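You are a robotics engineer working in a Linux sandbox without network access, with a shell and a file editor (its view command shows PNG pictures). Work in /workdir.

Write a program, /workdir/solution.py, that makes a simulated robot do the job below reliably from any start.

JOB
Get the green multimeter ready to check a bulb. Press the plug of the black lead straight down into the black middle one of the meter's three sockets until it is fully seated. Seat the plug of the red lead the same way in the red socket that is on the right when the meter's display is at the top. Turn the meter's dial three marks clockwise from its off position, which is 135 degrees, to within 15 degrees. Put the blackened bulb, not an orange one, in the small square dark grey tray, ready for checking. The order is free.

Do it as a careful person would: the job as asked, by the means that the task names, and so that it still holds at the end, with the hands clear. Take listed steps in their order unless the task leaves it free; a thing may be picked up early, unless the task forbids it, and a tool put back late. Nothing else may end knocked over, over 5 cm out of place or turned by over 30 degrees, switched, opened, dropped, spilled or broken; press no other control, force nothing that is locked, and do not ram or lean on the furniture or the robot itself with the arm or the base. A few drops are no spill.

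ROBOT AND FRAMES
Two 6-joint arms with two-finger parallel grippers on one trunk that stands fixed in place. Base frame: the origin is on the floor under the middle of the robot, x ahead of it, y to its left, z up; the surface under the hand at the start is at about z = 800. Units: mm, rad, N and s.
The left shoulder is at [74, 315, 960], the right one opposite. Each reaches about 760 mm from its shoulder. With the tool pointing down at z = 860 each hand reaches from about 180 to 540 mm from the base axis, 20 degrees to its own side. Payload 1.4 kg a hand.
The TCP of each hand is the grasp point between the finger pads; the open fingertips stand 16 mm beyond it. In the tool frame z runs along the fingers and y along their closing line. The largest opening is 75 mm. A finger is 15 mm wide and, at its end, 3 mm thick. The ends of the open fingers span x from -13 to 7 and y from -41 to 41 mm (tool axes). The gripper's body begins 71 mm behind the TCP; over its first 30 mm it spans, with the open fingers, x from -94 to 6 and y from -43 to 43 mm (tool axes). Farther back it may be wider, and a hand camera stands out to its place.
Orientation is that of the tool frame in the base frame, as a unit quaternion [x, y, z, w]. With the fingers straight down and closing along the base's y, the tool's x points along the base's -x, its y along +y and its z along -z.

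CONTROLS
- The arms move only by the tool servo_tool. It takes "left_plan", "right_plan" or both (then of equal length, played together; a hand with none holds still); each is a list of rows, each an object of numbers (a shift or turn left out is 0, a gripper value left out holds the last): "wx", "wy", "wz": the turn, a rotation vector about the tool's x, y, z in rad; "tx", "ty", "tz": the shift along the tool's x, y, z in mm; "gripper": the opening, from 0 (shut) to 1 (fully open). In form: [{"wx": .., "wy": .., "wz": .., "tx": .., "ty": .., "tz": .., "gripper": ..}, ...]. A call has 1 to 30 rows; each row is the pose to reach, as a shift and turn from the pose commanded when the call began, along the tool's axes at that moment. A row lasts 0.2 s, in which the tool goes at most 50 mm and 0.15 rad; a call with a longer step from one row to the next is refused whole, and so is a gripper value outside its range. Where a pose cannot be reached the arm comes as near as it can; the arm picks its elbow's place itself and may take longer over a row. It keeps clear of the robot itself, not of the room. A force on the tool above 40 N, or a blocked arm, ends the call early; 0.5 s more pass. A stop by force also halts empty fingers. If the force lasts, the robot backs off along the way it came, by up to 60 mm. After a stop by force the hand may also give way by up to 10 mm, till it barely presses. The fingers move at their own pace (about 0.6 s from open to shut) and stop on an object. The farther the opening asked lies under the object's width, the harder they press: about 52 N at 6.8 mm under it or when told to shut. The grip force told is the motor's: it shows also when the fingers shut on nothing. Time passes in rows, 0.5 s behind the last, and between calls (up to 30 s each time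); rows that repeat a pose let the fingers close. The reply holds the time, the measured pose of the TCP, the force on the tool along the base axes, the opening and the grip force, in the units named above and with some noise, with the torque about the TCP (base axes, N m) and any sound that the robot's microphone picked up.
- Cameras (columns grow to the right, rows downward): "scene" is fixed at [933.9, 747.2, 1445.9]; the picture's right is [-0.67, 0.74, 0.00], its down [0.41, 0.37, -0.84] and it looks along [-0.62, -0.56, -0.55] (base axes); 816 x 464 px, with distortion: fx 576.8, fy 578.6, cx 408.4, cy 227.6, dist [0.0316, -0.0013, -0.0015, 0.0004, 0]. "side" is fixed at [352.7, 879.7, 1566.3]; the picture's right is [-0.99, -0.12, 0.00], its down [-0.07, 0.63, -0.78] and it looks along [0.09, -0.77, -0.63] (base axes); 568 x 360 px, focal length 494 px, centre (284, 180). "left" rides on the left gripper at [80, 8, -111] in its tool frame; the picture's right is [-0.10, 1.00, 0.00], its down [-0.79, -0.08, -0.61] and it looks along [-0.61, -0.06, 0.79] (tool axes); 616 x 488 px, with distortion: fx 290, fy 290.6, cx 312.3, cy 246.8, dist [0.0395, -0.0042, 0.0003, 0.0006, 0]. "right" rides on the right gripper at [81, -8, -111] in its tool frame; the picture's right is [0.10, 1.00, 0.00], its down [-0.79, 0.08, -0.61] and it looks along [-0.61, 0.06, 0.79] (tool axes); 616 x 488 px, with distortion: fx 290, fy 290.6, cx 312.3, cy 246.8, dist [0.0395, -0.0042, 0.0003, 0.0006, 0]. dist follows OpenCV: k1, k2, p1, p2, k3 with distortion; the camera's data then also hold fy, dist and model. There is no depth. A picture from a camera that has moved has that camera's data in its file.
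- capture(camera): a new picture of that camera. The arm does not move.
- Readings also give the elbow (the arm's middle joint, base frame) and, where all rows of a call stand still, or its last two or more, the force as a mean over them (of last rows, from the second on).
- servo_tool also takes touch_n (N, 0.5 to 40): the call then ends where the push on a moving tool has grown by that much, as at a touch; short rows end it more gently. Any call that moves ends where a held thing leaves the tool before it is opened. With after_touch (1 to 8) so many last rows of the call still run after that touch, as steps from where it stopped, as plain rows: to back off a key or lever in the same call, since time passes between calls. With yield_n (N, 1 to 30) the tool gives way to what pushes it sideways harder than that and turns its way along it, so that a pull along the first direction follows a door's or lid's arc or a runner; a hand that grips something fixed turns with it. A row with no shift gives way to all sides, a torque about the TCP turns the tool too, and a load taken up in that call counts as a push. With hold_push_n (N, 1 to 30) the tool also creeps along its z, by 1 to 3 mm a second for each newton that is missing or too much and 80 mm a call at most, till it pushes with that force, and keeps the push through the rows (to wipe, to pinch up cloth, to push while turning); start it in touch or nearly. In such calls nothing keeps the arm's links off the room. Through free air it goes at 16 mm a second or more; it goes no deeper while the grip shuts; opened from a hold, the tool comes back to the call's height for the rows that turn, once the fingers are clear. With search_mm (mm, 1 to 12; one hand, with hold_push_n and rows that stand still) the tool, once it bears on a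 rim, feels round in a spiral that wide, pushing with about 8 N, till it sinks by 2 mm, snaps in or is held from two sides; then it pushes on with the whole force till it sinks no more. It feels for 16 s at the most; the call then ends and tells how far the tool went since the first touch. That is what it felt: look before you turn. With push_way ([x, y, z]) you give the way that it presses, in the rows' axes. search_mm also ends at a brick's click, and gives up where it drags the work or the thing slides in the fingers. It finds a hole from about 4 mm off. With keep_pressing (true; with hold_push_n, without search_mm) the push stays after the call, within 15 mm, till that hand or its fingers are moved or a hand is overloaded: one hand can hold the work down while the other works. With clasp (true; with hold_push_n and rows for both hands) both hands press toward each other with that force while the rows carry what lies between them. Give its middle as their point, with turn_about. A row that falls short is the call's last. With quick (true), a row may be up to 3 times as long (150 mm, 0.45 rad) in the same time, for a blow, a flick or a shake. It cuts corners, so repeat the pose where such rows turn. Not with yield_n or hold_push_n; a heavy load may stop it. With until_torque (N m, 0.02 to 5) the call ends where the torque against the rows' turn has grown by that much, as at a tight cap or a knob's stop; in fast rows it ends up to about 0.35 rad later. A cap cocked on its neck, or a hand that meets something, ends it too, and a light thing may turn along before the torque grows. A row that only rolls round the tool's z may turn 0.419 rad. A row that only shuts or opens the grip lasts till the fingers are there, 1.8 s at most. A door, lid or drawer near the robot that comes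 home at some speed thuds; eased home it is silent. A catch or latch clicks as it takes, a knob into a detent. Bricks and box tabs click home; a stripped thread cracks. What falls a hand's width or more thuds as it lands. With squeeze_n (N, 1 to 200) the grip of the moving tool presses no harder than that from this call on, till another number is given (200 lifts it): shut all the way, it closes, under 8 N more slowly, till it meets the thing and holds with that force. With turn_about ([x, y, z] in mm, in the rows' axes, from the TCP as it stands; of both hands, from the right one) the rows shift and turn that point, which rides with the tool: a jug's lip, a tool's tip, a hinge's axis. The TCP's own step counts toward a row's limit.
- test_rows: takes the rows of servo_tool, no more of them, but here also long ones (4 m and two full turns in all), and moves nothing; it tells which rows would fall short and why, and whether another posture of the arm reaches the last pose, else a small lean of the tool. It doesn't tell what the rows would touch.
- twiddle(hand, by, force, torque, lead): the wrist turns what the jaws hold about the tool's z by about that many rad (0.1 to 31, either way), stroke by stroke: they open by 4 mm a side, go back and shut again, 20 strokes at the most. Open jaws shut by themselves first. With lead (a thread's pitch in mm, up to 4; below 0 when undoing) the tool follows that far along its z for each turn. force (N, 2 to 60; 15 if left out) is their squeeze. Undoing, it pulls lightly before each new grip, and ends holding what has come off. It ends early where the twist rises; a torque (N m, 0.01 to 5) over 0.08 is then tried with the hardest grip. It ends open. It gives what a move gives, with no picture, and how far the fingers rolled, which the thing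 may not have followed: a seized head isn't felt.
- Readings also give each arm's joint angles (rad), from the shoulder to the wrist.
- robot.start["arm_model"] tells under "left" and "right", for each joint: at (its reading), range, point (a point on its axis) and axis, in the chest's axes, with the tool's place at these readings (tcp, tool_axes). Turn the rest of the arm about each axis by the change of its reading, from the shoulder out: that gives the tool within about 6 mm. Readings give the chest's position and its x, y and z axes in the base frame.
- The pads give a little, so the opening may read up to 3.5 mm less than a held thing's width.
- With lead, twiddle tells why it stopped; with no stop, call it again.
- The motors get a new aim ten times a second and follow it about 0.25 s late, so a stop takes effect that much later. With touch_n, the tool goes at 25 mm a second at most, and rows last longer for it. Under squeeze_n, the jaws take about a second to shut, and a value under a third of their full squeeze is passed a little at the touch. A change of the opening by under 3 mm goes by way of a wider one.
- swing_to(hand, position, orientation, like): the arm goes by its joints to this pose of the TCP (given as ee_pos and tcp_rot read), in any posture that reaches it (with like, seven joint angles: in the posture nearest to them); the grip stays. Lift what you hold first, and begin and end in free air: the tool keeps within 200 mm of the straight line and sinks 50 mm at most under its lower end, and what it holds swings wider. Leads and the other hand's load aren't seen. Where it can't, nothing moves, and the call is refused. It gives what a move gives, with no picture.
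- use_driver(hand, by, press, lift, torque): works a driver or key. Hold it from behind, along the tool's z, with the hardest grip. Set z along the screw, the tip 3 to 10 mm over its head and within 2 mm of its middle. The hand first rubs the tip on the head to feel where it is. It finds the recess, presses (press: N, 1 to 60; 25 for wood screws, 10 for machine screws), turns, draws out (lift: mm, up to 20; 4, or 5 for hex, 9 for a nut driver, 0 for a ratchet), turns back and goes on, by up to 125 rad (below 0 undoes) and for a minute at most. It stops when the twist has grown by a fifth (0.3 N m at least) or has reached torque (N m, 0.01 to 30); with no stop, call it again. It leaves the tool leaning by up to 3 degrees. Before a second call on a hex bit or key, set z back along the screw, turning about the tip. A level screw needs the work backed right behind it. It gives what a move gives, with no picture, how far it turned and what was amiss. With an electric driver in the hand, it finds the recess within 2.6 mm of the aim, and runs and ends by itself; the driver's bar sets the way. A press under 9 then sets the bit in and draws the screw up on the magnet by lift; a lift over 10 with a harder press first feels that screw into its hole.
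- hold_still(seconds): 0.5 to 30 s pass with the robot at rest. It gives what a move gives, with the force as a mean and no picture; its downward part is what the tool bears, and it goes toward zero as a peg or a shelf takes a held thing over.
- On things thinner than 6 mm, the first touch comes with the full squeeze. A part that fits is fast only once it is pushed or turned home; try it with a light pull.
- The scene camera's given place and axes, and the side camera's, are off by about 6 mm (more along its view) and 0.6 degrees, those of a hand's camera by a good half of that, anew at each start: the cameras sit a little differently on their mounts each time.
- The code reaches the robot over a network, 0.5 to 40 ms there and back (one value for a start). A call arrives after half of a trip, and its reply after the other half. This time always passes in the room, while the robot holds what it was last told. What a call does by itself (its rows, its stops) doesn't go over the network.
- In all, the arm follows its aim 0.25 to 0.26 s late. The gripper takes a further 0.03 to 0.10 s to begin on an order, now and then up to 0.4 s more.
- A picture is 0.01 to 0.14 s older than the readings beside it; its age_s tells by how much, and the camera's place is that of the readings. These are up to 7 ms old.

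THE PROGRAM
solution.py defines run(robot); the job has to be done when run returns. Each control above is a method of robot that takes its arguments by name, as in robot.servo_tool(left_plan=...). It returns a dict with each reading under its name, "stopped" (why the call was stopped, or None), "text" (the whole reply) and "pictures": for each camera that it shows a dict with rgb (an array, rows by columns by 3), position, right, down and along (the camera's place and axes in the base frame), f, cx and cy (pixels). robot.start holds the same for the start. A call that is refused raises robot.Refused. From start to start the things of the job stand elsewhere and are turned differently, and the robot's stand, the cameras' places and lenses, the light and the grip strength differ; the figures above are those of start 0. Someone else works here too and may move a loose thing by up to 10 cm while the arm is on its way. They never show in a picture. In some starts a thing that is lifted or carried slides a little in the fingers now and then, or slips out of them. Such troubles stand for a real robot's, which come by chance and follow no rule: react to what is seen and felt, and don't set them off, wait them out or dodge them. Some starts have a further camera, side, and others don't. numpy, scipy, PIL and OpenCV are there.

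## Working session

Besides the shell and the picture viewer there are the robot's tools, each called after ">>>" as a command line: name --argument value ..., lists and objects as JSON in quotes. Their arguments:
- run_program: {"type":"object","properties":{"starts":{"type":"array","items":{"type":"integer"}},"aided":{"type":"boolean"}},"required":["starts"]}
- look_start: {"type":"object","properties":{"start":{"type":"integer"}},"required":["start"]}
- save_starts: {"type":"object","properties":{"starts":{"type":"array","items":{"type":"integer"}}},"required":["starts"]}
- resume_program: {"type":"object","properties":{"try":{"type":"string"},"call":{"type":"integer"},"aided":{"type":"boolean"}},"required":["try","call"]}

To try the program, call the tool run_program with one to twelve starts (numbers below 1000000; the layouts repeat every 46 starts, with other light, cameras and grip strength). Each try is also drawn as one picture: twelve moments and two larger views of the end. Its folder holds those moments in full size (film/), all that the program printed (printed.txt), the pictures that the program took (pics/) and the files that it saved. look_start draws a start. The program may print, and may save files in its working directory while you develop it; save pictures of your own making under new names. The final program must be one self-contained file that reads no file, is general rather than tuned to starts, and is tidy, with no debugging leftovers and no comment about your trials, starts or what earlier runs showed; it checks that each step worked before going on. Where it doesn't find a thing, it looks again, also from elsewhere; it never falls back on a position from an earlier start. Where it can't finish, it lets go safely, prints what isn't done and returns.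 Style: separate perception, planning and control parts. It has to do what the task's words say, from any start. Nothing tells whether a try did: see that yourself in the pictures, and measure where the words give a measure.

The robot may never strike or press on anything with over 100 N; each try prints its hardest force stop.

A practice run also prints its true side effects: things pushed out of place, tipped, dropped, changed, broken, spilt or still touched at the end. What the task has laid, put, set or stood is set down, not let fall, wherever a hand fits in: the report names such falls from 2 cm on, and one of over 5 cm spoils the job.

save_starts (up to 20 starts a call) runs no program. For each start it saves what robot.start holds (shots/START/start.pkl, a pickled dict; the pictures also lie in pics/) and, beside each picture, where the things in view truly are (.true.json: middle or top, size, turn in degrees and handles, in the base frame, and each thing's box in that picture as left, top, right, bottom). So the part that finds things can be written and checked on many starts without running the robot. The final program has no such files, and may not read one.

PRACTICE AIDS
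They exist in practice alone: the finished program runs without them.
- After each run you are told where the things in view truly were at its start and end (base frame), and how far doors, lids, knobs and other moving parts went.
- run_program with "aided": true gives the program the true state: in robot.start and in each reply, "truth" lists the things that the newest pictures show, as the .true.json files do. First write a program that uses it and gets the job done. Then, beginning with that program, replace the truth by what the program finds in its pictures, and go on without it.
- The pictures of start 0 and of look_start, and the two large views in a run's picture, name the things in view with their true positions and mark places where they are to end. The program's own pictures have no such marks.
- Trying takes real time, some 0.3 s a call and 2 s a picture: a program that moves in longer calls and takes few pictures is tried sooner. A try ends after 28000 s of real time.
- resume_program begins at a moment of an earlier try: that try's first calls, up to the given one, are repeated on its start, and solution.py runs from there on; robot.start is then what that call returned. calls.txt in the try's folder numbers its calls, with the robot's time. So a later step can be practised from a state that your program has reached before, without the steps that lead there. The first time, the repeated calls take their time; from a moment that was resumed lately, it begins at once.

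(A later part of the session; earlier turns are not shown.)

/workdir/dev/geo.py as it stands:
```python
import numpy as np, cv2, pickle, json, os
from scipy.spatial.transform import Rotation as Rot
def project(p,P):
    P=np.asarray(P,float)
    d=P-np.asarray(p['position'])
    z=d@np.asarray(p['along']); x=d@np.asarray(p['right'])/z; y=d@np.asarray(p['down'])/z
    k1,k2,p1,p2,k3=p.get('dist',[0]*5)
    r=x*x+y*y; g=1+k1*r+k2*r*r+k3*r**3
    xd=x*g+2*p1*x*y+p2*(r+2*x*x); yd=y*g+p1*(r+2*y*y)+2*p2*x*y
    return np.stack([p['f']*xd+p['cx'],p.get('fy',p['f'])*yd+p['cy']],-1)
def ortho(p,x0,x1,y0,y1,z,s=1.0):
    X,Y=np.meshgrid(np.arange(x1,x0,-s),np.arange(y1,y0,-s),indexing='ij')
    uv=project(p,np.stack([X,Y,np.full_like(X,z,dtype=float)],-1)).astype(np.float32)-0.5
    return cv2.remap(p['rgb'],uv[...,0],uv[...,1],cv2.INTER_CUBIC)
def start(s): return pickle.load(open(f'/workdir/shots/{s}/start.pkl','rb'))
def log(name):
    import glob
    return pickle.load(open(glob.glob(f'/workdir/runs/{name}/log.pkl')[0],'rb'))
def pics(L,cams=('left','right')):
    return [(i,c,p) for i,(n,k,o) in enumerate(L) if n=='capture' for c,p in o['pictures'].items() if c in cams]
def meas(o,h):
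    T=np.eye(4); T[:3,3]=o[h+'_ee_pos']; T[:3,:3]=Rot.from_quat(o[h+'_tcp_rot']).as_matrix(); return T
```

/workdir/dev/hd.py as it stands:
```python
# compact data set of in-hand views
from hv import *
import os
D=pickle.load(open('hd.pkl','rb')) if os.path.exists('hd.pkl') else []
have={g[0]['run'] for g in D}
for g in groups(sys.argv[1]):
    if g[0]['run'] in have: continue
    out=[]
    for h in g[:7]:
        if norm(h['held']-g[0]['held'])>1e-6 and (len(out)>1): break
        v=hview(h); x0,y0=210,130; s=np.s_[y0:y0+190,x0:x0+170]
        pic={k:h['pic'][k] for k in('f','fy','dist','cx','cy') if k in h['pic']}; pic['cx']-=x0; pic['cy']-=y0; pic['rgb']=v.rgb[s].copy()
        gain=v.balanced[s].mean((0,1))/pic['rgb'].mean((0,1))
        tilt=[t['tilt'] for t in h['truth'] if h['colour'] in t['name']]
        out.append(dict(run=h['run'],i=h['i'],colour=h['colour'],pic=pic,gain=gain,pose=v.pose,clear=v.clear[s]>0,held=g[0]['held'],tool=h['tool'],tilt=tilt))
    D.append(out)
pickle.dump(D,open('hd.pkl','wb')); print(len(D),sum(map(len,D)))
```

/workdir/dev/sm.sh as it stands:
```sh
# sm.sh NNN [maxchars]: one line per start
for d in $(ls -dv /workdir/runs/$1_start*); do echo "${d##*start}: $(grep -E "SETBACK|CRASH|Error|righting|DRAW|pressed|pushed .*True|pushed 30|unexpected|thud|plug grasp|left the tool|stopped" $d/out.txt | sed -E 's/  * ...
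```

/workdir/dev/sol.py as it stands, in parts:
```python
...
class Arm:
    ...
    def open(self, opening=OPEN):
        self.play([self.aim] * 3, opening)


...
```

```bash
cd /workdir/dev; cat src/a_geometry.py; cat src/d_calibration.py
```

```text
"""Get a multimeter ready: seat both leads, set the dial, put the blackened bulb in the tray.

Lengths are in mm and angles in rad; a pose is a 4 x 4 matrix, in the base frame unless
said otherwise. The parts: geometry, perception, planning, control, the job.
"""
from collections import namedtuple
from contextlib import suppress
from functools import cache, cached_property, partial
from itertools import combinations, permutations, product, takewhile

import cv2
import numpy as np
from numpy.linalg import inv, norm
from scipy.spatial.transform import Rotation


class Setback(Exception):
    """A step did not work out."""


class Stuck(Setback):
    """As things lie, a step cannot work out."""


# ======================================================================================
# Geometry: poses, the arm, the shapes of the things
# ======================================================================================

DEG = np.pi / 180
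UP = np.array([0.0, 0.0, 1.0])
BENCH_Z = 800.0
WORK_AREA = np.array([[270.0, -430.0], [780.0, 520.0]])  # the part of the bench in reach


def frame(position=(0, 0, 0), axes=np.eye(3)):
    pose = np.eye(4)
    pose[:3, :3], pose[:3, 3] = axes, position
    return pose


def screw(vector):
    """Pose(s) from shift and rotation vector(s), six numbers each."""
    vector = np.asarray(vector, float)
    pose = np.zeros(vector.shape[:-1] + (4, 4))
    pose[..., :3, :3] = Rotation.from_rotvec(vector[..., 3:]).as_matrix()
    pose[..., :3, 3], pose[..., 3, 3] = vector[..., :3], 1
    return pose


def unscrew(pose):
    return np.r_[pose[:3, 3], Rotation.from_matrix(pose[:3, :3]).as_rotvec()]


def turn(axis, angle):
    """Pose of a turn about the x, y or z axis."""
    i, j = {"x": (1, 2), "y": (2, 0), "z": (0, 1)}[axis]
    pose = np.eye(4)
    pose[i, i] = pose[j, j] = np.cos(angle)
    pose[j, i] = np.sin(angle)
    pose[i, j] = -pose[j, i]
    return pose


def raised(pose, height):
    return frame((0, 0, height)) @ pose


def place(pose, points):
    """Points given in the frame of one or many poses, in the outer frame."""
    points = np.asarray(points, float) @ np.swapaxes(pose[..., :3, :3], -1, -2)
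    return points + (pose[..., None, :3, 3] if pose.ndim > 2 else pose[:3, 3])


def unit(vectors):
    return vectors / (norm(vectors, axis=-1, keepdims=True) + 1e-12)


def wrap(angle):
    return (angle + np.pi) % (2 * np.pi) - np.pi


def bearing(vector):
    return np.arctan2(vector[1], vector[0])


def level(pose, height):
    """The upright pose at this height with the same place and heading."""
    return frame((*pose[:2, 3], height)) @ turn("z", bearing(pose[:, 0]))


def ramp(value, low, high):
    return np.clip((value - low) / (high - low), 0, 1)


def ring(count):
    """Unit vectors round the z axis."""
    angles = (np.arange(count) + 0.5) * 2 * np.pi / count
    return np.c_[np.cos(angles), np.sin(angles), np.zeros(count)]


def between(start, end, count):
    """Evenly spread points inside a segment."""
    share = (np.arange(count)[:, None] + 0.5) / count
    return (1 - share) * np.asarray(start, float) + share * np.asarray(end, float)


# The arm. Joints: swivel, shoulder, elbow, wrist pitch, wrist yaw, roll.
SIDE = {"left": 1, "right": -1}
OTHER = {"left": "right", "right": "left", "red": "black", "black": "red"}
SHOULDER_OUT, UPPER_ARM, FOREARM, FOREARM_BEND, WRIST = 20.0, 264.0, 252.2, 0.2402, 74.0
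WRIST_TO_TCP = np.array([44.0, 0.0, 166.2])
JOINT_LOW = np.array([-2.5, -1.53, 0.40, -1.53, -1.53, -2.05])
JOINT_HIGH = np.array([2.5, 2.05, 3.05, 1.53, 1.53, 2.05])
REACH = 780.0
OPEN = 75.0


def arm_root(hand):
    return np.array([60.0, 300.0 * SIDE[hand], 960.0])


def from_shoulder(hand, pose):
    """The level way from a shoulder to a pose."""
    return (pose[:3, 3] - arm_root(hand)) * [1, 1, 0]


def arm_chain(hand, joints):
    """Poses of the shoulder, the elbow, the two wrist joints and the TCP."""
    shoulder = frame(arm_root(hand)) @ turn("z", joints[0]) @ frame((SHOULDER_OUT, 0, 0))
    elbow = shoulder @ turn("y", joints[1]) @ frame((0, 0, UPPER_ARM))
    pitch = elbow @ turn("y", joints[2] - FOREARM_BEND) @ frame((0, 0, FOREARM))
    yaw = pitch @ turn("y", joints[3] + FOREARM_BEND) @ frame((0, 0, WRIST))
    tcp = yaw @ turn("x", joints[4]) @ turn("z", joints[5]) @ frame(WRIST_TO_TCP)
    return shoulder, elbow, pitch, yaw, tcp


def tcp_pose(hand, joints):
    return arm_chain(hand, joints)[-1]


def jacobian(hand, joints, point):
    """How a point of the tool moves with each joint."""
    points = [place(tcp_pose(hand, joints + step), point) for step in np.eye(7, 6) * 1e-6]
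    return (np.array(points[:6]) - points[6]).T / 1e-6


def joints_for(hand, pose):
    """Joint angles for a TCP pose; beyond the arm's reach the elbow comes out straight."""
    wrist = pose[:3, 3] - pose[:3, :3] @ WRIST_TO_TCP - arm_root(hand)
    swivel = bearing(wrist)
    axes = turn("z", -swivel) @ pose
    slope = np.arctan2(axes[0, 2], axes[2, 2]) % (2 * np.pi)
    out = norm(wrist[:2]) - SHOULDER_OUT - WRIST * np.sin(slope)
    up = wrist[2] - WRIST * np.cos(slope)
    cosine = (out**2 + up**2 - UPPER_ARM**2 - FOREARM**2) / (2 * UPPER_ARM * FOREARM)
    bend = np.arccos(np.clip(cosine, -1, 1))
    shoulder = np.arctan2(out, up) - np.arctan2(
        FOREARM * np.sin(bend), UPPER_ARM + FOREARM * np.cos(bend))
    elbow = bend + FOREARM_BEND
    return np.array([swivel, shoulder, elbow, slope - shoulder - elbow,
                     -np.arcsin(np.clip(axes[1, 2], -1, 1)), np.arctan2(axes[1, 0], axes[1, 1])])


def tool_pose(position, heading, lean):
    """Fingers down and closing across the heading, their tips swung toward it by the lean."""
    return frame(position) @ turn("z", heading) @ turn("y", np.pi - lean)


def heading_of(tool):
    return bearing(tool[:, 1]) - np.pi / 2


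def camera_mount(hand):
    """Nominal pose of a hand's camera (x right, y down, z along) in the tool frame."""
    side = SIDE[hand]
    right = unit(np.array([-0.0975 * side, 0.9952, 0.0]))
    along = unit(np.array([-0.6091, -0.0597 * side, 0.7908]))
    return frame((80.3, 7.8 * side, -111.3), np.c_[right, np.cross(along, right), along])


def box_corners(low, high):
    return np.array(list(product(*zip(low, high))), float)


FINGER = np.array([[7, 0, 15], [7, 2.5, 16], [-5, 0, 16], [-5, 3, 16], [-18, 0, 1], [-18, 5, 1],
                   [7, 0, -13], [7, 7.5, -13], [-27, 0, -13], [-27, 7.5, -13]], float)
FINGER_ROOT = np.vstack([FINGER[6:], box_corners((-68, 0, -66), (7, 29, -62))])


def hand_parts(hand, opening):
    """Corners of the convex parts of a hand, in the tool frame: the two fingers come first."""
    parts = [(part + [0, opening / 2, 0]) * [1, side, 1]
             for part in (FINGER, FINGER_ROOT) for side in (-1, 1)]
    return parts + [box_corners((-94, -45, -101), (7, 45, -60)),
                    box_corners((-80, -36, -200), (-8, 36, -101)),
                    place(camera_mount(hand), box_corners((-14, -14, -16), (14, 14, 2)))]


# The meter: origin in the middle of its face, y toward the display, z up.
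METER_HEIGHT = 38.0
METER_HALF = np.array([50.0, 99.0])
SOCKETS = {"spare": np.array([-22.0, -78.0, 1.0]), "black": np.array([0.0, -78.0, 1.0]),
           "red": np.array([22.0, -78.0, 1.0])}
BUTTONS = [np.array([x, 26.5, 3.0]) for x in (-25.5, -8.5, 8.5, 25.5)]
DIAL = np.array([0.0, -16.9, 0.0])
DIAL_MARK = 45 * DEG
DIAL_GOAL = 3 * DIAL_MARK

# A plug: origin at the tip of its pin, z up its barrel, x along the tail that takes the lead.
COLOURS = "red", "black"  # in the order of seating
PIN_LENGTH, PLUG_HEIGHT, TAIL_HEIGHT, TAIL_LENGTH = 14.0, 32.0, 28.0, 21.7
PIN_RADIUS, BARREL_RADIUS, TAIL_RADII, CHAMFER = 1.8, 4.85, (4.0, 2.5), 0.2
SEATED_DEPTH = 13.8  # of the pin's tip under the meter's face
LEAD_RADIUS = 1.6

# The bulb: origin in the middle of its globe, x toward its cap. The tray: origin in its middle.
GLOBE_RADIUS, BULB_MIDDLE = 12.5, np.array([10.5, 0.0, 0.0])
TRAY_HALF, TRAY_HEIGHT, TRAY_FLOOR = 55.0, 20.0, 3.0


# --- Where the hands really are ----------------------------------------------------------

class Calibration:
    """Kalman filter over each arm's errors and the meter's place, fed by sightings of the meter.

    An arm's errors are six joint offsets and a shift; they wander a little as it moves."""

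    ARM = {"left": slice(0, 9), "right": slice(9, 18)}
    METER = slice(18, 21)
    ARM_DOUBT = np.array([0.015, 0.015, 0.02, 0.04, 0.04, 0.06, 1.0, 1.0, 1.0])
    ARM_WANDER = np.array([0.001, 0.0015, 0.002, 0.005, 0.005, 0.005, 0.4, 0.4, 0.4])

    def __init__(self):
        self.state = np.zeros(21)
        self.spread = np.diag(np.r_[self.ARM_DOUBT, self.ARM_DOUBT, 0, 0, 0]**2)
        self.trusted = dict.fromkeys(SIDE, False)

    def tool(self, hand, joints, state=None):
        """The true pose of the TCP at these joint readings."""
        errors = (self.state if state is None else state)[self.ARM[hand]]
        return frame(errors[6:]) @ tcp_pose(hand, joints + errors[:6])

    def joints(self, hand, pose):
        """The joint readings at which the TCP truly has this pose."""
        errors = self.state[self.ARM[hand]]
        return joints_for(hand, frame(-errors[6:]) @ pose) - errors[:6]

    def meter(self, state=None):
        x, y, yaw = (self.state if state is None else state)[self.METER]
        return frame((x, y, BENCH_Z + METER_HEIGHT)) @ turn("z", yaw)

    def doubt_meter(self, shift, pose=None):
        """The meter may have moved by about this much; pose is where it now seems to be."""
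        self.spread[self.METER, self.METER] += np.diag(np.square([shift, shift, shift / 150]))
        if pose is not None:
            self.state[self.METER] = *pose[:2, 3], bearing(pose[:, 0])
            self.trusted = dict.fromkeys(SIDE, False)

    def move_meter(self, shift):
        """The robot has slid the meter by about this much, along the meter's own axes."""
        if norm(shift) > 1:
            self.doubt_meter(15, self.meter() @ frame(shift))

    def observe(self, hand, joints, meter_in_tool, noise):
        def miss(state):
            return unscrew(inv(self.meter(state)) @ self.tool(hand, joints, state) @ meter_in_tool)

        self.spread[self.ARM[hand], self.ARM[hand]] += np.diag(self.ARM_WANDER**2)
        noise = noise + np.diag(np.square([0.1] * 3 + [0.001] * 3))
        state = self.state
        for _ in range(3):
            slopes = np.array([miss(state + step) - miss(state)
                               for step in np.eye(21) * 1e-5]).T / 1e-5
            surprise = slopes @ (state - self.state) - miss(state)
            if surprise @ inv(slopes @ self.spread @ slopes.T + noise) @ surprise > 60:
                self.doubt_meter(15)
            gain = self.spread @ slopes.T @ inv(slopes @ self.spread @ slopes.T + noise)
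            state = self.state + gain @ surprise
        self.state = state
        self.spread = self.spread - gain @ slopes @ self.spread
        self.spread = (self.spread + self.spread.T) / 2
        self.trusted[hand] = True


class Eyes:
    """Takes pictures, blanks the robot out of them and keeps the calibration up to date."""

    def __init__(self, robot, arms, calibration):
        self.robot, self.arms, self.calibration = robot, arms, calibration
        self.fixed = [name for name in ("scene", "side") if name in robot.start["pictures"]]
        self.mounts = {hand: camera_mount(hand) for hand in SIDE}
        self.seated = {}  # the poses on the meter of the plugs that are in their sockets

    def picture(self, camera):
        return self.robot.capture(camera=camera)["pictures"][camera]

    def blank_robot(self, view, camera):
        for hand, arm in self.arms.items():
            for part in hand_parts(hand, arm.opening):
                view.hide(place(arm.pose, part), 1 if hand == camera else 6)
            chain = [pose[:3, 3] for pose in arm_chain(hand, arm.joints)[:4]]
            for link in zip(chain, chain[1:]) if hand != camera else ():
                view.hide(np.vstack([box_corners(end - 42, end + 42) for end in link]))
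        return view

    def overviews(self):
        for camera in self.fixed:
            yield self.blank_robot(View(self.picture(camera)), camera)

    def learn_mount(self, hand):
        """Find how the camera sits on its open hand; gives whether the fingers showed well."""
        self.mounts[hand], share = fit_mount(hand, self.picture(hand))
        return share > 0.75

    def look(self, hand, learn=True):
        """A view from a hand, and the meter's pose relative to that hand if it shows."""
        arm, calibration = self.arms[hand], self.calibration
        view = self.blank_robot(View(self.picture(hand), arm.pose @ self.mounts[hand]), hand)
        for plug in self.seated.values():
            view.hide(place(calibration.meter() @ plug, box_corners((-5, -5, 14), (5, 5, 32))))
        leeway = (5, 0.03) if calibration.trusted[hand] else (14, 0.08)
        fit = fit_meter(view, calibration.meter(), *leeway)
        if fit is None:
            return view, None
        meter_in_tool = inv(arm.pose) @ fit.pose
        if learn:
            calibration.observe(hand, arm.joints, meter_in_tool, fit.spread)
            view.pose = arm.pose @ self.mounts[hand]
        return view, meter_in_tool
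```

```bash
cd /workdir/dev; python hd.py 037 ; rm -rf ../runs/037*/pics ../runs/037*/log.pkl; grep -n "truth\|open(\|pickle" sol.py; python -m pyflakes sol.py
```

```text
56 225
1520:    def open(self, opening=OPEN):
1705:            arm.open(opening)
1707:        arm.open()
1735:            arm.open(max(19, arm.opening + 9))
1737:        arm.open()
python3.13: No module named pyflakes
```

>>> run_program --starts '[1612,1613,1614,1629,1630,1636,1637,1638,1640,1641,1643,1645]' --aided true

```text
start 1612: the program ran to its end; ended at 347 s after 157 calls; force stops 0; side effects: none; picture: runs/038_start1612/film.png
truly, at the start (base frame, mm): black lead plug middle [457.0, 326.0, 816.0], turned -172.0 degrees; green multimeter middle [429.0, 147.0, 819.0], turned -4.0 degrees; red lead plug middle [528.0, 270.0, 816.0], turned 13.0 degrees; green multimeter dial middle [428.0, 130.0, 843.0], turned to 0.0 degrees (shut 0.0, open 180.0); blackened bulb middle [530.0, -101.0, 811.0], turned -90.0 degrees; small tray middle [370.0, -238.0, 810.0], turned -48.0 degrees; green multimeter hold button middle [405.0, 175.0, 840.0], slid to -0.0 (shut 0.0, open 2.0); green multimeter light button middle [422.0, 174.0, 840.0], slid to -0.0 (shut 0.0, open 2.0); green multimeter max button middle [439.0, 173.0, 840.0], slid to -0.0 (shut 0.0, open 2.0); green multimeter rel button middle [456.0, 172.0, 840.0], slid to -0.0 (shut 0.0, open 2.0); blue ring lug middle [591.0, -376.0, 803.0], turned -85.0 degrees; relay middle [610.0, -250.0, 820.0], turned -40.0 degrees; green ring lug middle [625.0, -364.0, 803.0], turned -89.0 degrees; black bench probe middle [628.0, 266.0, 805.0], turned 174.0 degrees; left bench drawer middle [455.0, 140.0,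 684.0], slid to 0.0 (shut 0.0, open 320.0); yellow ring lug middle [659.0, -352.0, 803.0], turned -93.0 degrees
truly, at the end (base frame, mm): black lead plug middle [422.0, 78.0, 841.0], turned -172.0 degrees; green multimeter middle [428.0, 148.0, 819.0], turned -4.0 degrees; red lead plug middle [454.0, 68.0, 841.0], turned 90.0 degrees; green multimeter dial middle [427.0, 131.0, 843.0], turned to 135.1 degrees (shut 0.0, open 180.0); blackened bulb middle [384.0, -236.0, 815.0], turned -147.0 degrees; small tray middle [370.0, -238.0, 810.0], turned -48.0 degrees; green multimeter hold button middle [405.0, 175.0, 840.0], slid to -0.0 (shut 0.0, open 2.0); green multimeter light button middle [422.0, 174.0, 840.0], slid to -0.0 (shut 0.0, open 2.0); green multimeter max button middle [438.0, 173.0, 840.0], slid to -0.0 (shut 0.0, open 2.0); green multimeter rel button middle [455.0, 172.0, 840.0], slid to -0.0 (shut 0.0, open 2.0); blue ring lug middle [591.0, -376.0, 803.0], turned -85.0 degrees; right bench drawer middle [455.0, -540.0, 684.0], slid to 0.0 (shut 0.0, open 320.0); green ring lug middle [625.0, -364.0, 803.0], turned -89.0 degrees; relay middle [610.0, -250.0, 820.0], turned -40.0 degrees; black bench probe middle [624.0, 258.0, 805.0], turned 178.0 degrees; indicator bulb middle [657.0, 382.0, 811.0], turned -50.0 degrees
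truly, parts that move: green multimeter dial turns from 0 (shut) to 180 (open) degrees: 0 at the start, 0 to 135.4 on the way, 135.1 at the end; green multimeter hold button slides from 0 (shut) to 2 (open) mm: -0 at the start, -0 to -0 on the way, -0 at the end; green multimeter light button slides from 0 (shut) to 2 (open) mm: -0 at the start, -0 to -0 on the way, -0 at the end; green multimeter max button slides from 0 (shut) to 2 (open) mm: -0 at the start, -0 to -0 on the way, -0 at the end; green multimeter rel button slides from 0 (shut) to 2 (open) mm: -0 at the start, -0 to -0 on the way, -0 at the end; left bench drawer slides from 0 (shut) to 320 (open) mm: 0 at the start, 0 to 0 on the way, 0 at the end; right bench drawer slides from 0 (shut) to 320 (open) mm: 0 at the start, 0 to 0 on the way, 0 at the end

start 1613: the program ran to its end; ended at 496 s after 234 calls; force stops 0; side effects: none; picture: runs/038_start1613/film.png
truly, at the start (base frame, mm): black lead plug middle [457.0, 222.0, 816.0], turned -109.0 degrees; green multimeter middle [445.0, 82.0, 819.0], turned -92.0 degrees; red lead plug middle [563.0, 175.0, 816.0], turned 123.0 degrees; green multimeter dial middle [428.0, 83.0, 843.0], turned to 0.0 degrees (shut 0.0, open 180.0); blackened bulb middle [530.0, -151.0, 811.0], turned -90.0 degrees; small tray middle [420.0, -127.0, 810.0], turned -29.0 degrees; green multimeter hold button middle [472.0, 107.0, 840.0], slid to -0.0 (shut 0.0, open 2.0); relay middle [610.0, -300.0, 820.0], turned -40.0 degrees; green multimeter light button middle [471.0, 90.0, 840.0], slid to -0.0 (shut 0.0, open 2.0); blue ring lug middle [591.0, -426.0, 803.0], turned -85.0 degrees; green multimeter max button middle [471.0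, 73.0, 840.0], slid to -0.0 (shut 0.0, open 2.0); green multimeter rel button middle [470.0, 56.0, 840.0], slid to -0.0 (shut 0.0, open 2.0); black bench probe middle [628.0, 216.0, 805.0], turned 174.0 degrees; green ring lug middle [625.0, -414.0, 803.0], turned -89.0 degrees; indicator bulb middle [657.0, 332.0, 811.0], turned -50.0 degrees; black bench lead middle [646.0, 224.0, 803.0]
truly, at the end (base frame, mm): black lead plug middle [366.0, 93.0, 841.0], turned 175.0 degrees; green multimeter middle [444.0, 82.0, 819.0], turned -92.0 degrees; red lead plug middle [373.0, 60.0, 841.0], turned 71.0 degrees; green multimeter dial middle [427.0, 82.0, 843.0], turned to 135.0 degrees (shut 0.0, open 180.0); blackened bulb middle [422.0, -123.0, 815.0], turned -69.0 degrees; small tray middle [420.0, -127.0, 810.0], turned -29.0 degrees; blue ring lug middle [591.0, -426.0, 803.0], turned -85.0 degrees; relay middle [610.0, -300.0, 820.0], turned -40.0 degrees; green multimeter hold button middle [471.0, 106.0, 840.0], slid to -0.0 (shut 0.0, open 2.0); green ring lug middle [625.0, -414.0, 803.0], turned -89.0 degrees; green multimeter light button middle [470.0, 89.0, 840.0], slid to -0.0 (shut 0.0, open 2.0); right bench drawer middle [455.0, -590.0, 684.0], slid to 0.0 (shut 0.0, open 320.0); green multimeter max button middle [469.0, 72.0, 840.0], slid to -0.0 (shut 0.0, open 2.0); yellow ring lug middle [659.0, -402.0, 803.0], turned -93.0 degrees; green multimeter rel button middle [469.0, 55.0, 840.0], slid to -0.0 (shut 0.0, open 2.0); indicator bulb middle [657.0, 332.0, 811.0], turned -50.0 degrees
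truly, parts that move: green multimeter dial turns from 0 (shut) to 180 (open) degrees: 0 at the start, 0 to 135 on the way, 135 at the end; green multimeter hold button slides from 0 (shut) to 2 (open) mm: -0 at the start, -0 to -0 on the way, -0 at the end; green multimeter light button slides from 0 (shut) to 2 (open) mm: -0 at the start, -0 to -0 on the way, -0 at the end; green multimeter max button slides from 0 (shut) to 2 (open) mm: -0 at the start, -0 to -0 on the way, -0 at the end; green multimeter rel button slides from 0 (shut) to 2 (open) mm: -0 at the start, -0 to -0 on the way, -0 at the end; left bench drawer slides from 0 (shut) to 320 (open) mm: 0 at the start, 0 to 0 on the way, 0 at the end; right bench drawer slides from 0 (shut) to 320 (open) mm: 0 at the start, 0 to 0 on the way, 0 at the end

start 1614: the program ran to its end; ended at 393 s after 180 calls; force stops 0; side effects: none; picture: runs/038_start1614/film.png
truly, at the start (base frame, mm): 
truly, at the end (base frame, mm): 
truly, parts that move: green multimeter dial turns from 0 (shut) to 180 (open) degrees: 0 at the start, 0 to 135 on the way, 135 at the end; green multimeter light button slides from 0 (shut) to 2 (open) mm: -0 at the start, -0 to -0 on the way, -0 at the end; green multimeter hold button slides from 0 (shut) to 2 (open) mm: -0 at the start, -0 to -0 on the way, -0 at the end; green multimeter max button slides from 0 (shut) to 2 (open) mm: -0 at the start, -0 to -0 on the way, -0 at the end; green multimeter rel button slides from 0 (shut) to 2 (open) mm: -0 at the start, -0 to -0 on the way, -0 at the end; left bench drawer slides from 0 (shut) to 320 (open) mm: 0 at the start, 0 to 0 on the way, 0 at the end

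start 1629: the program ran to its end; ended at 411 s after 184 calls; force stops 0; side effects: none; picture: runs/038_start1629/film.png
truly, at the start (base frame, mm): 
truly, at the end (base frame, mm): 
truly, parts that move: green multimeter dial turns from 0 (shut) to 180 (open) degrees: 0 at the start, 0 to 136.1 on the way, 135 at the end; green multimeter light button slides from 0 (shut) to 2 (open) mm: -0 at the start, -0 to -0 on the way, -0 at the end; green multimeter hold button slides from 0 (shut) to 2 (open) mm: -0 at the start, -0 to -0 on the way, -0 at the end; green multimeter max button slides from 0 (shut) to 2 (open) mm: -0 at the start, -0 to -0 on the way, -0 at the end; green multimeter rel button slides from 0 (shut) to 2 (open) mm: -0 at the start, -0 to -0 on the way, -0 at the end

start 1630: the program ran to its end; ended at 308 s after 140 calls; force stops 0; side effects: none; picture: runs/038_start1630/film.png
truly, at the start (base frame, mm): black lead plug middle [428.0, 336.0, 816.0], turned 67.0 degrees; green multimeter middle [329.0, 113.0, 819.0], turned 19.0 degrees; red lead plug middle [470.0, 220.0, 816.0], turned 176.0 degrees; green multimeter dial middle [335.0, 97.0, 843.0], turned to 0.0 degrees (shut 0.0, open 180.0); blackened bulb middle [480.0, -101.0, 811.0], turned -90.0 degrees; small tray middle [320.0, -152.0, 810.0], turned -29.0 degrees; green multimeter rel button middle [345.0, 146.0, 840.0], slid to -0.0 (shut 0.0, open 2.0); green multimeter max button middle [329.0, 141.0, 840.0], slid to -0.0 (shut 0.0, open 2.0); blue ring lug middle [541.0, -376.0, 803.0], turned -85.0 degrees; relay middle [560.0, -250.0, 820.0], turned -40.0 degrees; green multimeter light button middle [313.0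, 135.0, 840.0], slid to -0.0 (shut 0.0, open 2.0); green multimeter hold button middle [297.0, 129.0, 840.0], slid to -0.0 (shut 0.0, open 2.0); black bench probe middle [578.0, 266.0, 805.0], turned 174.0 degrees; green ring lug middle [575.0, -364.0, 803.0], turned -89.0 degrees; yellow ring lug middle [609.0, -352.0, 803.0], turned -93.0 degrees; indicator bulb middle [607.0, 382.0, 811.0], turned -50.0 degrees
truly, at the end (base frame, mm): black lead plug middle [357.0, 33.0, 841.0], turned 17.0 degrees; green multimeter middle [329.0, 115.0, 819.0], turned 19.0 degrees; red lead plug middle [384.0, 48.0, 841.0], turned 90.0 degrees; green multimeter dial middle [335.0, 99.0, 843.0], turned to 135.0 degrees (shut 0.0, open 180.0); blackened bulb middle [333.0, -149.0, 815.0], turned -180.0 degrees; small tray middle [320.0, -152.0, 810.0], turned -29.0 degrees; green multimeter rel button middle [344.0, 148.0, 840.0], slid to -0.0 (shut 0.0, open 2.0); green multimeter max button middle [329.0, 142.0, 840.0], slid to -0.0 (shut 0.0, open 2.0); green multimeter light button middle [313.0, 137.0, 840.0], slid to -0.0 (shut 0.0, open 2.0); green multimeter hold button middle [297.0, 131.0, 840.0], slid to -0.0 (shut 0.0, open 2.0); blue ring lug middle [541.0, -376.0, 803.0], turned -85.0 degrees; green ring lug middle [575.0, -364.0, 803.0], turned -89.0 degrees; black bench probe middle [561.0, 266.0, 805.0], turned 164.0 degrees; relay middle [560.0, -250.0, 820.0], turned -40.0 degrees; right bench drawer middle [405.0, -540.0, 684.0], slid to 0.0 (shut 0.0, open 320.0); indicator bulb middle [607.0, 382.0, 811.0], turned -50.0 degrees
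truly, parts that move: green multimeter dial turns from 0 (shut) to 180 (open) degrees: 0 at the start, 0 to 135 on the way, 135 at the end; green multimeter rel button slides from 0 (shut) to 2 (open) mm: -0 at the start, -0 to -0 on the way, -0 at the end; green multimeter max button slides from 0 (shut) to 2 (open) mm: -0 at the start, -0 to -0 on the way, -0 at the end; green multimeter light button slides from 0 (shut) to 2 (open) mm: -0 at the start, -0 to -0 on the way, -0 at the end; green multimeter hold button slides from 0 (shut) to 2 (open) mm: -0 at the start, -0 to -0 on the way, -0 at the end; right bench drawer slides from 0 (shut) to 320 (open) mm: 0 at the start, 0 to 0 on the way, 0 at the end; left bench drawer slides from 0 (shut) to 320 (open) mm: 0 at the start, 0 to 0 on the way, 0 at the end

start 1636: the program ran to its end; ended at 367 s after 164 calls; force stops 0; side effects: none; picture: runs/038_start1636/film.png
truly, at the start (base frame, mm): black lead plug middle [623.0, 308.0, 815.0], turned -57.0 degrees; green multimeter middle [481.0, 88.0, 819.0], turned 52.0 degrees; red lead plug middle [577.0, 221.0, 816.0], turned -176.0 degrees; green multimeter dial middle [494.0, 78.0, 843.0], turned to 0.0 degrees (shut 0.0, open 180.0); blackened bulb middle [580.0, -101.0, 811.0], turned -90.0 degrees; small tray middle [570.0, -194.0, 810.0], turned -89.0 degrees; green multimeter rel button middle [476.0, 124.0, 840.0], slid to -0.0 (shut 0.0, open 2.0); green multimeter max button middle [465.0, 111.0, 840.0], slid to -0.0 (shut 0.0, open 2.0); green multimeter light button middle [455.0, 98.0, 840.0], slid to -0.0 (shut 0.0, open 2.0); green multimeter hold button middle [444.0, 85.0, 840.0], slid to -0.0 (shut 0.0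, open 2.0); relay middle [660.0, -250.0, 820.0], turned -40.0 degrees; left bench drawer middle [505.0, 140.0, 684.0], slid to 0.0 (shut 0.0, open 320.0); black bench probe middle [678.0, 266.0, 805.0], turned 174.0 degrees; indicator bulb middle [707.0, 382.0, 811.0], turned -50.0 degrees; red bench probe middle [678.0, 154.0, 805.0], turned -174.0 degrees; right bench drawer middle [505.0, -540.0, 684.0], slid to 0.0 (shut 0.0, open 320.0)
truly, at the end (base frame, mm): black lead plug middle [536.0, 49.0, 841.0], turned -116.0 degrees; green multimeter middle [480.0, 91.0, 819.0], turned 54.0 degrees; red lead plug middle [565.0, 65.0, 841.0], turned 98.0 degrees; green multimeter dial middle [494.0, 81.0, 843.0], turned to 134.6 degrees (shut 0.0, open 180.0); blackened bulb middle [573.0, -190.0, 815.0], turned -130.0 degrees; small tray middle [570.0, -194.0, 810.0], turned -89.0 degrees; green multimeter rel button middle [474.0, 127.0, 840.0], slid to -0.0 (shut 0.0, open 2.0); green multimeter max button middle [464.0, 114.0, 840.0], slid to -0.0 (shut 0.0, open 2.0); green multimeter light button middle [454.0, 100.0, 840.0], slid to -0.0 (shut 0.0, open 2.0); green multimeter hold button middle [444.0, 86.0, 840.0], slid to -0.0 (shut 0.0, open 2.0); right bench drawer middle [505.0, -540.0, 684.0], slid to 0.0 (shut 0.0, open 320.0); blue ring lug middle [641.0, -376.0, 803.0], turned -85.0 degrees; green ring lug middle [675.0, -364.0, 803.0], turned -89.0 degrees; relay middle [660.0, -250.0, 820.0], turned -40.0 degrees; left bench drawer middle [505.0, 140.0, 684.0], slid to 0.0 (shut 0.0, open 320.0); black bench probe middle [669.0, 253.0, 805.0], turned 175.0 degrees
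truly, parts that move: green multimeter dial turns from 0 (shut) to 180 (open) degrees: 0 at the start, 0 to 135.8 on the way, 134.6 at the end; green multimeter rel button slides from 0 (shut) to 2 (open) mm: -0 at the start, -0 to -0 on the way, -0 at the end; green multimeter max button slides from 0 (shut) to 2 (open) mm: -0 at the start, -0 to -0 on the way, -0 at the end; green multimeter light button slides from 0 (shut) to 2 (open) mm: -0 at the start, -0 to -0 on the way, -0 at the end; green multimeter hold button slides from 0 (shut) to 2 (open) mm: -0 at the start, -0 to -0 on the way, -0 at the end; left bench drawer slides from 0 (shut) to 320 (open) mm: 0 at the start, 0 to 0 on the way, 0 at the end; right bench drawer slides from 0 (shut) to 320 (open) mm: 0 at the start, 0 to 0 on the way, 0 at the end

start 1637: the program ran to its end; ended at 357 s after 154 calls; force stops 0; side effects: none; picture: runs/038_start1637/film.png
truly, at the start (base frame, mm): 
truly, at the end (base frame, mm): black lead plug middle [388.0, -61.0, 841.0], turned 111.0 degrees; green multimeter middle [455.0, -40.0, 819.0], turned -72.0 degrees; red lead plug middle [395.0, -84.0, 841.0], turned 93.0 degrees; green multimeter dial middle [438.0, -45.0, 843.0], turned to 135.0 degrees (shut 0.0, open 180.0); blackened bulb middle [420.0, -311.0, 815.0], turned 140.0 degrees; small tray middle [404.0, -314.0, 810.0], turned 62.0 degrees; blue ring lug middle [641.0, -476.0, 803.0], turned -85.0 degrees; relay middle [660.0, -350.0, 820.0], turned -40.0 degrees; green multimeter rel button middle [487.0, -56.0, 840.0], slid to -0.0 (shut 0.0, open 2.0); green multimeter max button middle [482.0, -40.0, 840.0], slid to -0.0 (shut 0.0, open 2.0); green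 multimeter light button middle [477.0, -24.0, 840.0], slid to -0.0 (shut 0.0, open 2.0); green ring lug middle [675.0, -464.0, 803.0], turned -89.0 degrees; right bench drawer middle [505.0, -640.0, 684.0], slid to 0.0 (shut 0.0, open 320.0); green multimeter hold button middle [472.0, -8.0, 840.0], slid to -0.0 (shut 0.0, open 2.0)
truly, parts that move: green multimeter dial turns from 0 (shut) to 180 (open) degrees: 0 at the start, 0 to 135 on the way, 135 at the end; green multimeter rel button slides from 0 (shut) to 2 (open) mm: -0 at the start, -0 to -0 on the way, -0 at the end; green multimeter max button slides from 0 (shut) to 2 (open) mm: -0 at the start, -0 to -0 on the way, -0 at the end; green multimeter light button slides from 0 (shut) to 2 (open) mm: -0 at the start, -0 to -0 on the way, -0 at the end; green multimeter hold button slides from 0 (shut) to 2 (open) mm: -0 at the start, -0 to -0 on the way, -0 at the end; left bench drawer slides from 0 (shut) to 320 (open) mm: 0 at the start, 0 to 0 on the way, 0 at the end; right bench drawer slides from 0 (shut) to 320 (open) mm: 0 at the start, 0 to 0 on the way, 0 at the end

start 1638: the program ran to its end; ended at 548 s after 223 calls; force stops 0; side effects: none; picture: runs/038_start1638/film.png
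truly, at the start (base frame, mm): 
truly, at the end (base frame, mm): black lead plug middle [511.0, -99.0, 841.0], turned 48.0 degrees; green multimeter middle [454.0, -34.0, 819.0], turned 40.0 degrees; red lead plug middle [528.0, -85.0, 841.0], turned 53.0 degrees; green multimeter dial middle [465.0, -47.0, 843.0], turned to 135.0 degrees (shut 0.0, open 180.0); blackened bulb middle [477.0, -303.0, 815.0], turned -165.0 degrees; small tray middle [467.0, -304.0, 810.0], turned -39.0 degrees; blue ring lug middle [641.0, -476.0, 803.0], turned -85.0 degrees; relay middle [660.0, -350.0, 820.0], turned -40.0 degrees; green multimeter hold button middle [418.0, -30.0, 840.0], slid to -0.0 (shut 0.0, open 2.0); green multimeter light button middle [431.0, -19.0, 840.0], slid to -0.0 (shut 0.0, open 2.0); green ring lug middle [675.0, -464.0, 803.0], turned -89.0 degrees; green multimeter max button middle [444.0, -9.0, 840.0], slid to -0.0 (shut 0.0, open 2.0); right bench drawer middle [505.0, -640.0, 684.0], slid to 0.0 (shut 0.0, open 320.0); relay middle [680.0, -220.0, 820.0], turned -76.0 degrees; green multimeter rel button middle [457.0, 2.0, 840.0], slid to -0.0 (shut 0.0, open 2.0); yellow ring lug middle [709.0, -452.0, 803.0], turned -93.0 degrees
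truly, parts that move: green multimeter dial turns from 0 (shut) to 180 (open) degrees: 0 at the start, 0 to 135 on the way, 135 at the end; green multimeter hold button slides from 0 (shut) to 2 (open) mm: -0 at the start, -0 to -0 on the way, -0 at the end; green multimeter light button slides from 0 (shut) to 2 (open) mm: -0 at the start, -0 to -0 on the way, -0 at the end; green multimeter max button slides from 0 (shut) to 2 (open) mm: -0 at the start, -0 to -0 on the way, -0 at the end; right bench drawer slides from 0 (shut) to 320 (open) mm: 0 at the start, 0 to 0 on the way, 0 at the end; green multimeter rel button slides from 0 (shut) to 2 (open) mm: -0 at the start, -0 to -0 on the way, -0 at the end; left bench drawer slides from 0 (shut) to 320 (open) mm: 0 at the start, 0 to 0 on the way, 0 at the end

start 1640: the program ran to its end; ended at 378 s after 174 calls; force stops 0; side effects: none; picture: runs/038_start1640/film.png
truly, at the start (base frame, mm): 
truly, at the end (base frame, mm): black lead plug middle [459.0, -19.0, 841.0], turned -68.0 degrees; green multimeter middle [543.0, -33.0, 819.0], turned -103.0 degrees; red lead plug middle [469.0, -40.0, 841.0], turned 69.0 degrees; green multimeter dial middle [526.0, -29.0, 843.0], turned to 135.0 degrees (shut 0.0, open 180.0); blackened bulb middle [479.0, -243.0, 815.0], turned -78.0 degrees; small tray middle [466.0, -251.0, 810.0], turned -58.0 degrees; blue ring lug middle [641.0, -426.0, 803.0], turned -85.0 degrees; relay middle [660.0, -300.0, 820.0], turned -40.0 degrees; right bench drawer middle [505.0, -590.0, 684.0], slid to 0.0 (shut 0.0, open 320.0); green ring lug middle [675.0, -414.0, 803.0], turned -89.0 degrees; green multimeter rel button middle [562.0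, -64.0, 840.0], slid to -0.0 (shut 0.0, open 2.0); black bench probe middle [665.0, 218.0, 805.0], turned 169.0 degrees; indicator bulb middle [707.0, 332.0, 811.0], turned -50.0 degrees; yellow ring lug middle [709.0, -402.0, 803.0], turned -93.0 degrees; green multimeter max button middle [566.0, -47.0, 840.0], slid to -0.0 (shut 0.0, open 2.0)
truly, parts that move: green multimeter dial turns from 0 (shut) to 180 (open) degrees: 0 at the start, 0 to 135 on the way, 135 at the end; right bench drawer slides from 0 (shut) to 320 (open) mm: 0 at the start, 0 to 0 on the way, 0 at the end; green multimeter rel button slides from 0 (shut) to 2 (open) mm: -0 at the start, -0 to -0 on the way, -0 at the end; green multimeter light button slides from 0 (shut) to 2 (open) mm: -0 at the start, -0 to -0 on the way, -0 at the end; green multimeter max button slides from 0 (shut) to 2 (open) mm: -0 at the start, -0 to -0 on the way, -0 at the end; green multimeter hold button slides from 0 (shut) to 2 (open) mm: -0 at the start, -0 to -0 on the way, -0 at the end; left bench drawer slides from 0 (shut) to 320 (open) mm: 0 at the start, 0 to 0 on the way, 0 at the end

start 1641: the program ran to its end; ended at 375 s after 164 calls; force stops 0; side effects: none; picture: runs/038_start1641/film.png
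truly, at the start (base frame, mm): 
truly, at the end (base frame, mm): 
truly, parts that move: green multimeter dial turns from 0 (shut) to 180 (open) degrees: 0 at the start, 0 to 135 on the way, 135 at the end; green multimeter max button slides from 0 (shut) to 2 (open) mm: -0 at the start, -0 to -0 on the way, -0 at the end; green multimeter light button slides from 0 (shut) to 2 (open) mm: -0 at the start, -0 to -0 on the way, -0 at the end; green multimeter rel button slides from 0 (shut) to 2 (open) mm: -0 at the start, -0 to -0 on the way, -0 at the end; green multimeter hold button slides from 0 (shut) to 2 (open) mm: -0 at the start, -0 to -0 on the way, -0 at the end; left bench drawer slides from 0 (shut) to 320 (open) mm: 0 at the start, 0 to 0 on the way, 0 at the end

start 1643: the program ran to its end; ended at 328 s after 143 calls; force stops 0; side effects: none; picture: runs/038_start1643/film.png
truly, at the start (base frame, mm): 
truly, at the end (base frame, mm): 
truly, parts that move: green multimeter dial turns from 0 (shut) to 180 (open) degrees: 0 at the start, 0 to 135 on the way, 135 at the end; green multimeter light button slides from 0 (shut) to 2 (open) mm: -0 at the start, -0 to -0 on the way, -0 at the end; green multimeter max button slides from 0 (shut) to 2 (open) mm: -0 at the start, -0 to -0 on the way, -0 at the end; green multimeter hold button slides from 0 (shut) to 2 (open) mm: -0 at the start, -0 to -0 on the way, -0 at the end; green multimeter rel button slides from 0 (shut) to 2 (open) mm: -0 at the start, -0 to -0 on the way, -0 at the end; left bench drawer slides from 0 (shut) to 320 (open) mm: 0 at the start, 0 to 0 on the way, 0 at the end

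start 1645: the program ran to its end; ended at 351 s after 165 calls; force stops 0; side effects: none; picture: runs/038_start1645/film.png
truly, at the start (base frame, mm): 
truly, at the end (base frame, mm): black lead plug middle [352.0, 151.0, 841.0], turned -178.0 degrees; green multimeter middle [379.0, 69.0, 819.0], turned -160.0 degrees; red lead plug middle [328.0, 128.0, 841.0], turned -23.0 degrees; green multimeter dial middle [373.0, 85.0, 843.0], turned to 135.0 degrees (shut 0.0, open 180.0); blackened bulb middle [362.0, -234.0, 815.0], turned -166.0 degrees; small tray middle [355.0, -232.0, 810.0], turned -138.0 degrees; blue ring lug middle [541.0, -426.0, 803.0], turned -85.0 degrees; relay middle [560.0, -300.0, 820.0], turned -40.0 degrees; green ring lug middle [575.0, -414.0, 803.0], turned -89.0 degrees; indicator bulb middle [607.0, 332.0, 811.0], turned -50.0 degrees; right bench drawer middle [405.0, -590.0, 684.0], slid to 0.0 (shut 0.0, open 320.0); yellow ring lug middle [609.0, -402.0, 803.0], turned -93.0 degrees; black bench probe middle [562.0, 201.0, 805.0], turned 173.0 degrees; green multimeter hold button middle [411.0, 53.0, 840.0], slid to -0.0 (shut 0.0, open 2.0); green multimeter light button middle [396.0, 48.0, 840.0], slid to -0.0 (shut 0.0, open 2.0); green multimeter max button middle [380.0, 42.0, 840.0], slid to -0.0 (shut 0.0, open 2.0)
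truly, parts that move: green multimeter dial turns from 0 (shut) to 180 (open) degrees: 0 at the start, 0 to 135 on the way, 135 at the end; green multimeter max button slides from 0 (shut) to 2 (open) mm: -0 at the start, -0 to -0 on the way, -0 at the end; green multimeter light button slides from 0 (shut) to 2 (open) mm: -0 at the start, -0 to -0 on the way, -0 at the end; green multimeter rel button slides from 0 (shut) to 2 (open) mm: -0 at the start, -0 to -0 on the way, -0 at the end; green multimeter hold button slides from 0 (shut) to 2 (open) mm: -0 at the start, -0 to -0 on the way, -0 at the end; left bench drawer slides from 0 (shut) to 320 (open) mm: 0 at the start, 0 to 0 on the way, 0 at the end; right bench drawer slides from 0 (shut) to 320 (open) mm: 0 at the start, 0 to 0 on the way, 0 at the end
```

```bash
cd /workdir/dev; python fin.py 038; sh sm.sh 038 700; cat ../runs/038*/out.txt | awk '/sighting/ && $3>4' ; cat ../runs/038*/printed.txt | sort | uniq -c | head
python - <<'EOF'
import ast,re,builtins,symtable
s=open('/workdir/dev/sol.py').read(); t=ast.parse(s)
top=symtable.symtable(s,'x','exec'); G={x.get_name() for x in top.get_symbols() if x.is_assigned() or x.is_imported() or x.is_namespace()}
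def walk(tb):
    for x in tb.get_symbols():
        if x.is_global() and x.is_referenced() and x.get_name() not in G and not hasattr(builtins,x.get_name()): print('undefined',tb.get_name(),x.get_name())
    for c in tb.get_children(): walk(c)
walk(top)
names=G|{n.name for n in ast.walk(t) if isinstance(n,ast.FunctionDef)}|{n.attr for n in ast.walk(t) if isinstance(n,ast.Attribute) and isinstance(n.ctx,ast.Store)}
print('unused',[n for n in names if len(re.findall(r'\b'+n+r'\b',s))<2])
for f in ast.walk(t):
    if isinstance(f,ast.FunctionDef):
        st={n.id for n in ast.walk(f) if isinstance(n,ast.Name) and isinstance(n.ctx,ast.Store)}|{a.arg for a in f.args.args}; ld={n.id for n in ast.walk(f) if isinstance(n,ast.Name) and isinstance(n.ctx,ast.Load)}
        u=st-ld-{'_','self'}
        if u: print('unused local',f.name,u)
EOF
```

```text
1612  r(23,-79,841) b(1,-78,841) bulb 14/815 gmeter 1/0 stray 0/0 bprobe 9/4 rprobe 3/1
1613  r(22,-78,841) b(0,-79,841) bulb 4/815 gmeter 1/0 stray 0/0 bprobe 44/29 rprobe 2/-12
1614  r(23,-78,841) b(0,-78,841) bulb 13/815 gmeter 1/0 stray 1/0 rprobe 5/-4 bprobe 1/0
1629  r(22,-78,841) b(-0,-78,841) bulb 4/815 gmeter 1/2 stray 0/0 rprobe 1/-1 bprobe 2/1
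1630  r(22,-79,841) b(0,-78,841) bulb 13/815 gmeter 2/0 stray 0/0 bprobe 17/-10 rprobe 0/-6
1636  r(23,-78,841) b(0,-78,841) bulb 5/815 gmeter 3/2 stray 0/0 bprobe 16/1 rprobe 1/-1
1637  r(21,-79,841) b(-0,-79,841) bulb 16/815 gmeter 1/-1 stray 0/0 rprobe 23/-9 bprobe 1/0
1638  r(22,-78,841) b(1,-78,841) bulb 10/815 gmeter 1/0 stray 0/0 rprobe 3/-21 bprobe 0/0
1640  r(22,-79,841) b(0,-78,841) bulb 15/815 gmeter 1/-1 stray 0/0 rprobe 6/-5 bprobe 13/-5
1641  r(22,-78,841) b(-0,-79,841) bulb 9/815 gmeter 2/-1 stray 0/0 rprobe 2/-9 bprobe 1/1
1643  r(23,-77,841) b(0,-77,841) bulb 5/815 gmeter 1/-1 stray 0/0 rprobe 3/-7 bprobe 1/0
1645  r(22,-79,841) b(-0,-78,841) bulb 7/815 gmeter 3/-1 stray 0/0 rprobe 1/-2 bprobe 23/0
1612: 59 l29k0t0;[2.1 0.1 -6.5];90 P15 snap;101 l29k0t180;[2.2 -3.3 -0.1];[3.1 -0.2 -6.1];142 P15 snap;
1613: 56 l25k0t0;[2. 0.3 -5.5];87 P15 snap;98 l25k0t180;[1.7 -0.6 -1.];[5.5 -0.2 -1.4];[2.1 -0.2 -1.];[5.2 -0.4 -1.3];[2.4 0. -1.];[-0.8 -0.2 -1.2];[2. 0.6 -1.];[4. 2.9 -0.9];[7.4 -0.4 -5.5];223 P18 snap;
1614: 75 l29k0t0;[2.7 -1.3 -1.];[-0.4 0.2 -7.1];115 P15 snap;126 l29k0t180;[1.3 -2.1 -0.4];[2.8 0.1 -6.];169 P15 snap;
1629: 62 l29k0t0;[-0.5 0.5 -6.9];94 P15 snap;105 l37k0t180;[-2.4 -0.8 1.4];[6.2 1.3 1.6];[2.9 1.1 1.7];[6.3 -0.3 -3.9];173 P15 snap;
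1630: 58 l17k0t0;[0.7 0.1 -6.8];88 P15 snap;99 l25k0t0;[-0.8 0.3 -6.3];129 P15 snap;
1636: 59 l29k-20t0;[1.6 -0.9 -0.8];[-2.6 0.2 -6.9];97 P15 snap;108 l37k0t180;[1.3 1.1 0.8];[4.4 -0.3 -4.7];153 P15 snap;
1637: 63 l29k-10t0;[0.5 0.1 -7.3];94 P15 snap;105 l29k0t0;[0.4 -0.1 -6.6];139 P15 snap;
1638: 92 l33k-10t0;119 unexpected;119 !red socket is out of reach;134 l33k0t0;[1.5 0.3 -6.5];168 P15 snap;179 l37k0t0;[-0.6 0.3 -6.7];212 P15 snap;
1640: 78 l29k0t0;[0.3 0.2 -7.2];106 P15 snap;117 l29k0t-180;[0.3 1. 0.6];[4. 0.1 -5.2];163 P15 snap;
1641: 65 l37k10t-180;[1.5 0.1 -6.2];96 P15 snap;107 l37k0t180;[1.9 -1.8 0.1];[3.5 -0. -5.8];149 P15 snap;
1643: 64 l29k0t0;[1.1 0.2 -7.4];90 P15 snap;101 l5k10t0;[-0.6 0.1 -6.3];132 P15 snap;
1645: 57 l17k0t-180;[2.4 -0.2 -5.1];85 P15 snap;96 l25k0t180;[1.1 -2.8 1.2];[3.9 0.1 -0.6];[3.9 0. -3.9];150 P15 snap;
114   sighting 4.04 [ -0.2   0.    0.3   0.  -10.    0. ]
107   sighting 6.38 [ -0.2   0.    0.3   0.  -15.    0. ]
117   sighting 4.26 [-1.2  0.  -2.5  0.  -5.   0. ]
119   sighting 5.89 [ -1.    0.   -2.2   0.  -10.    0. ]
107   sighting 4.21 [ -0.5   0.    0.7   0.  -20.    0. ]
unused []
```

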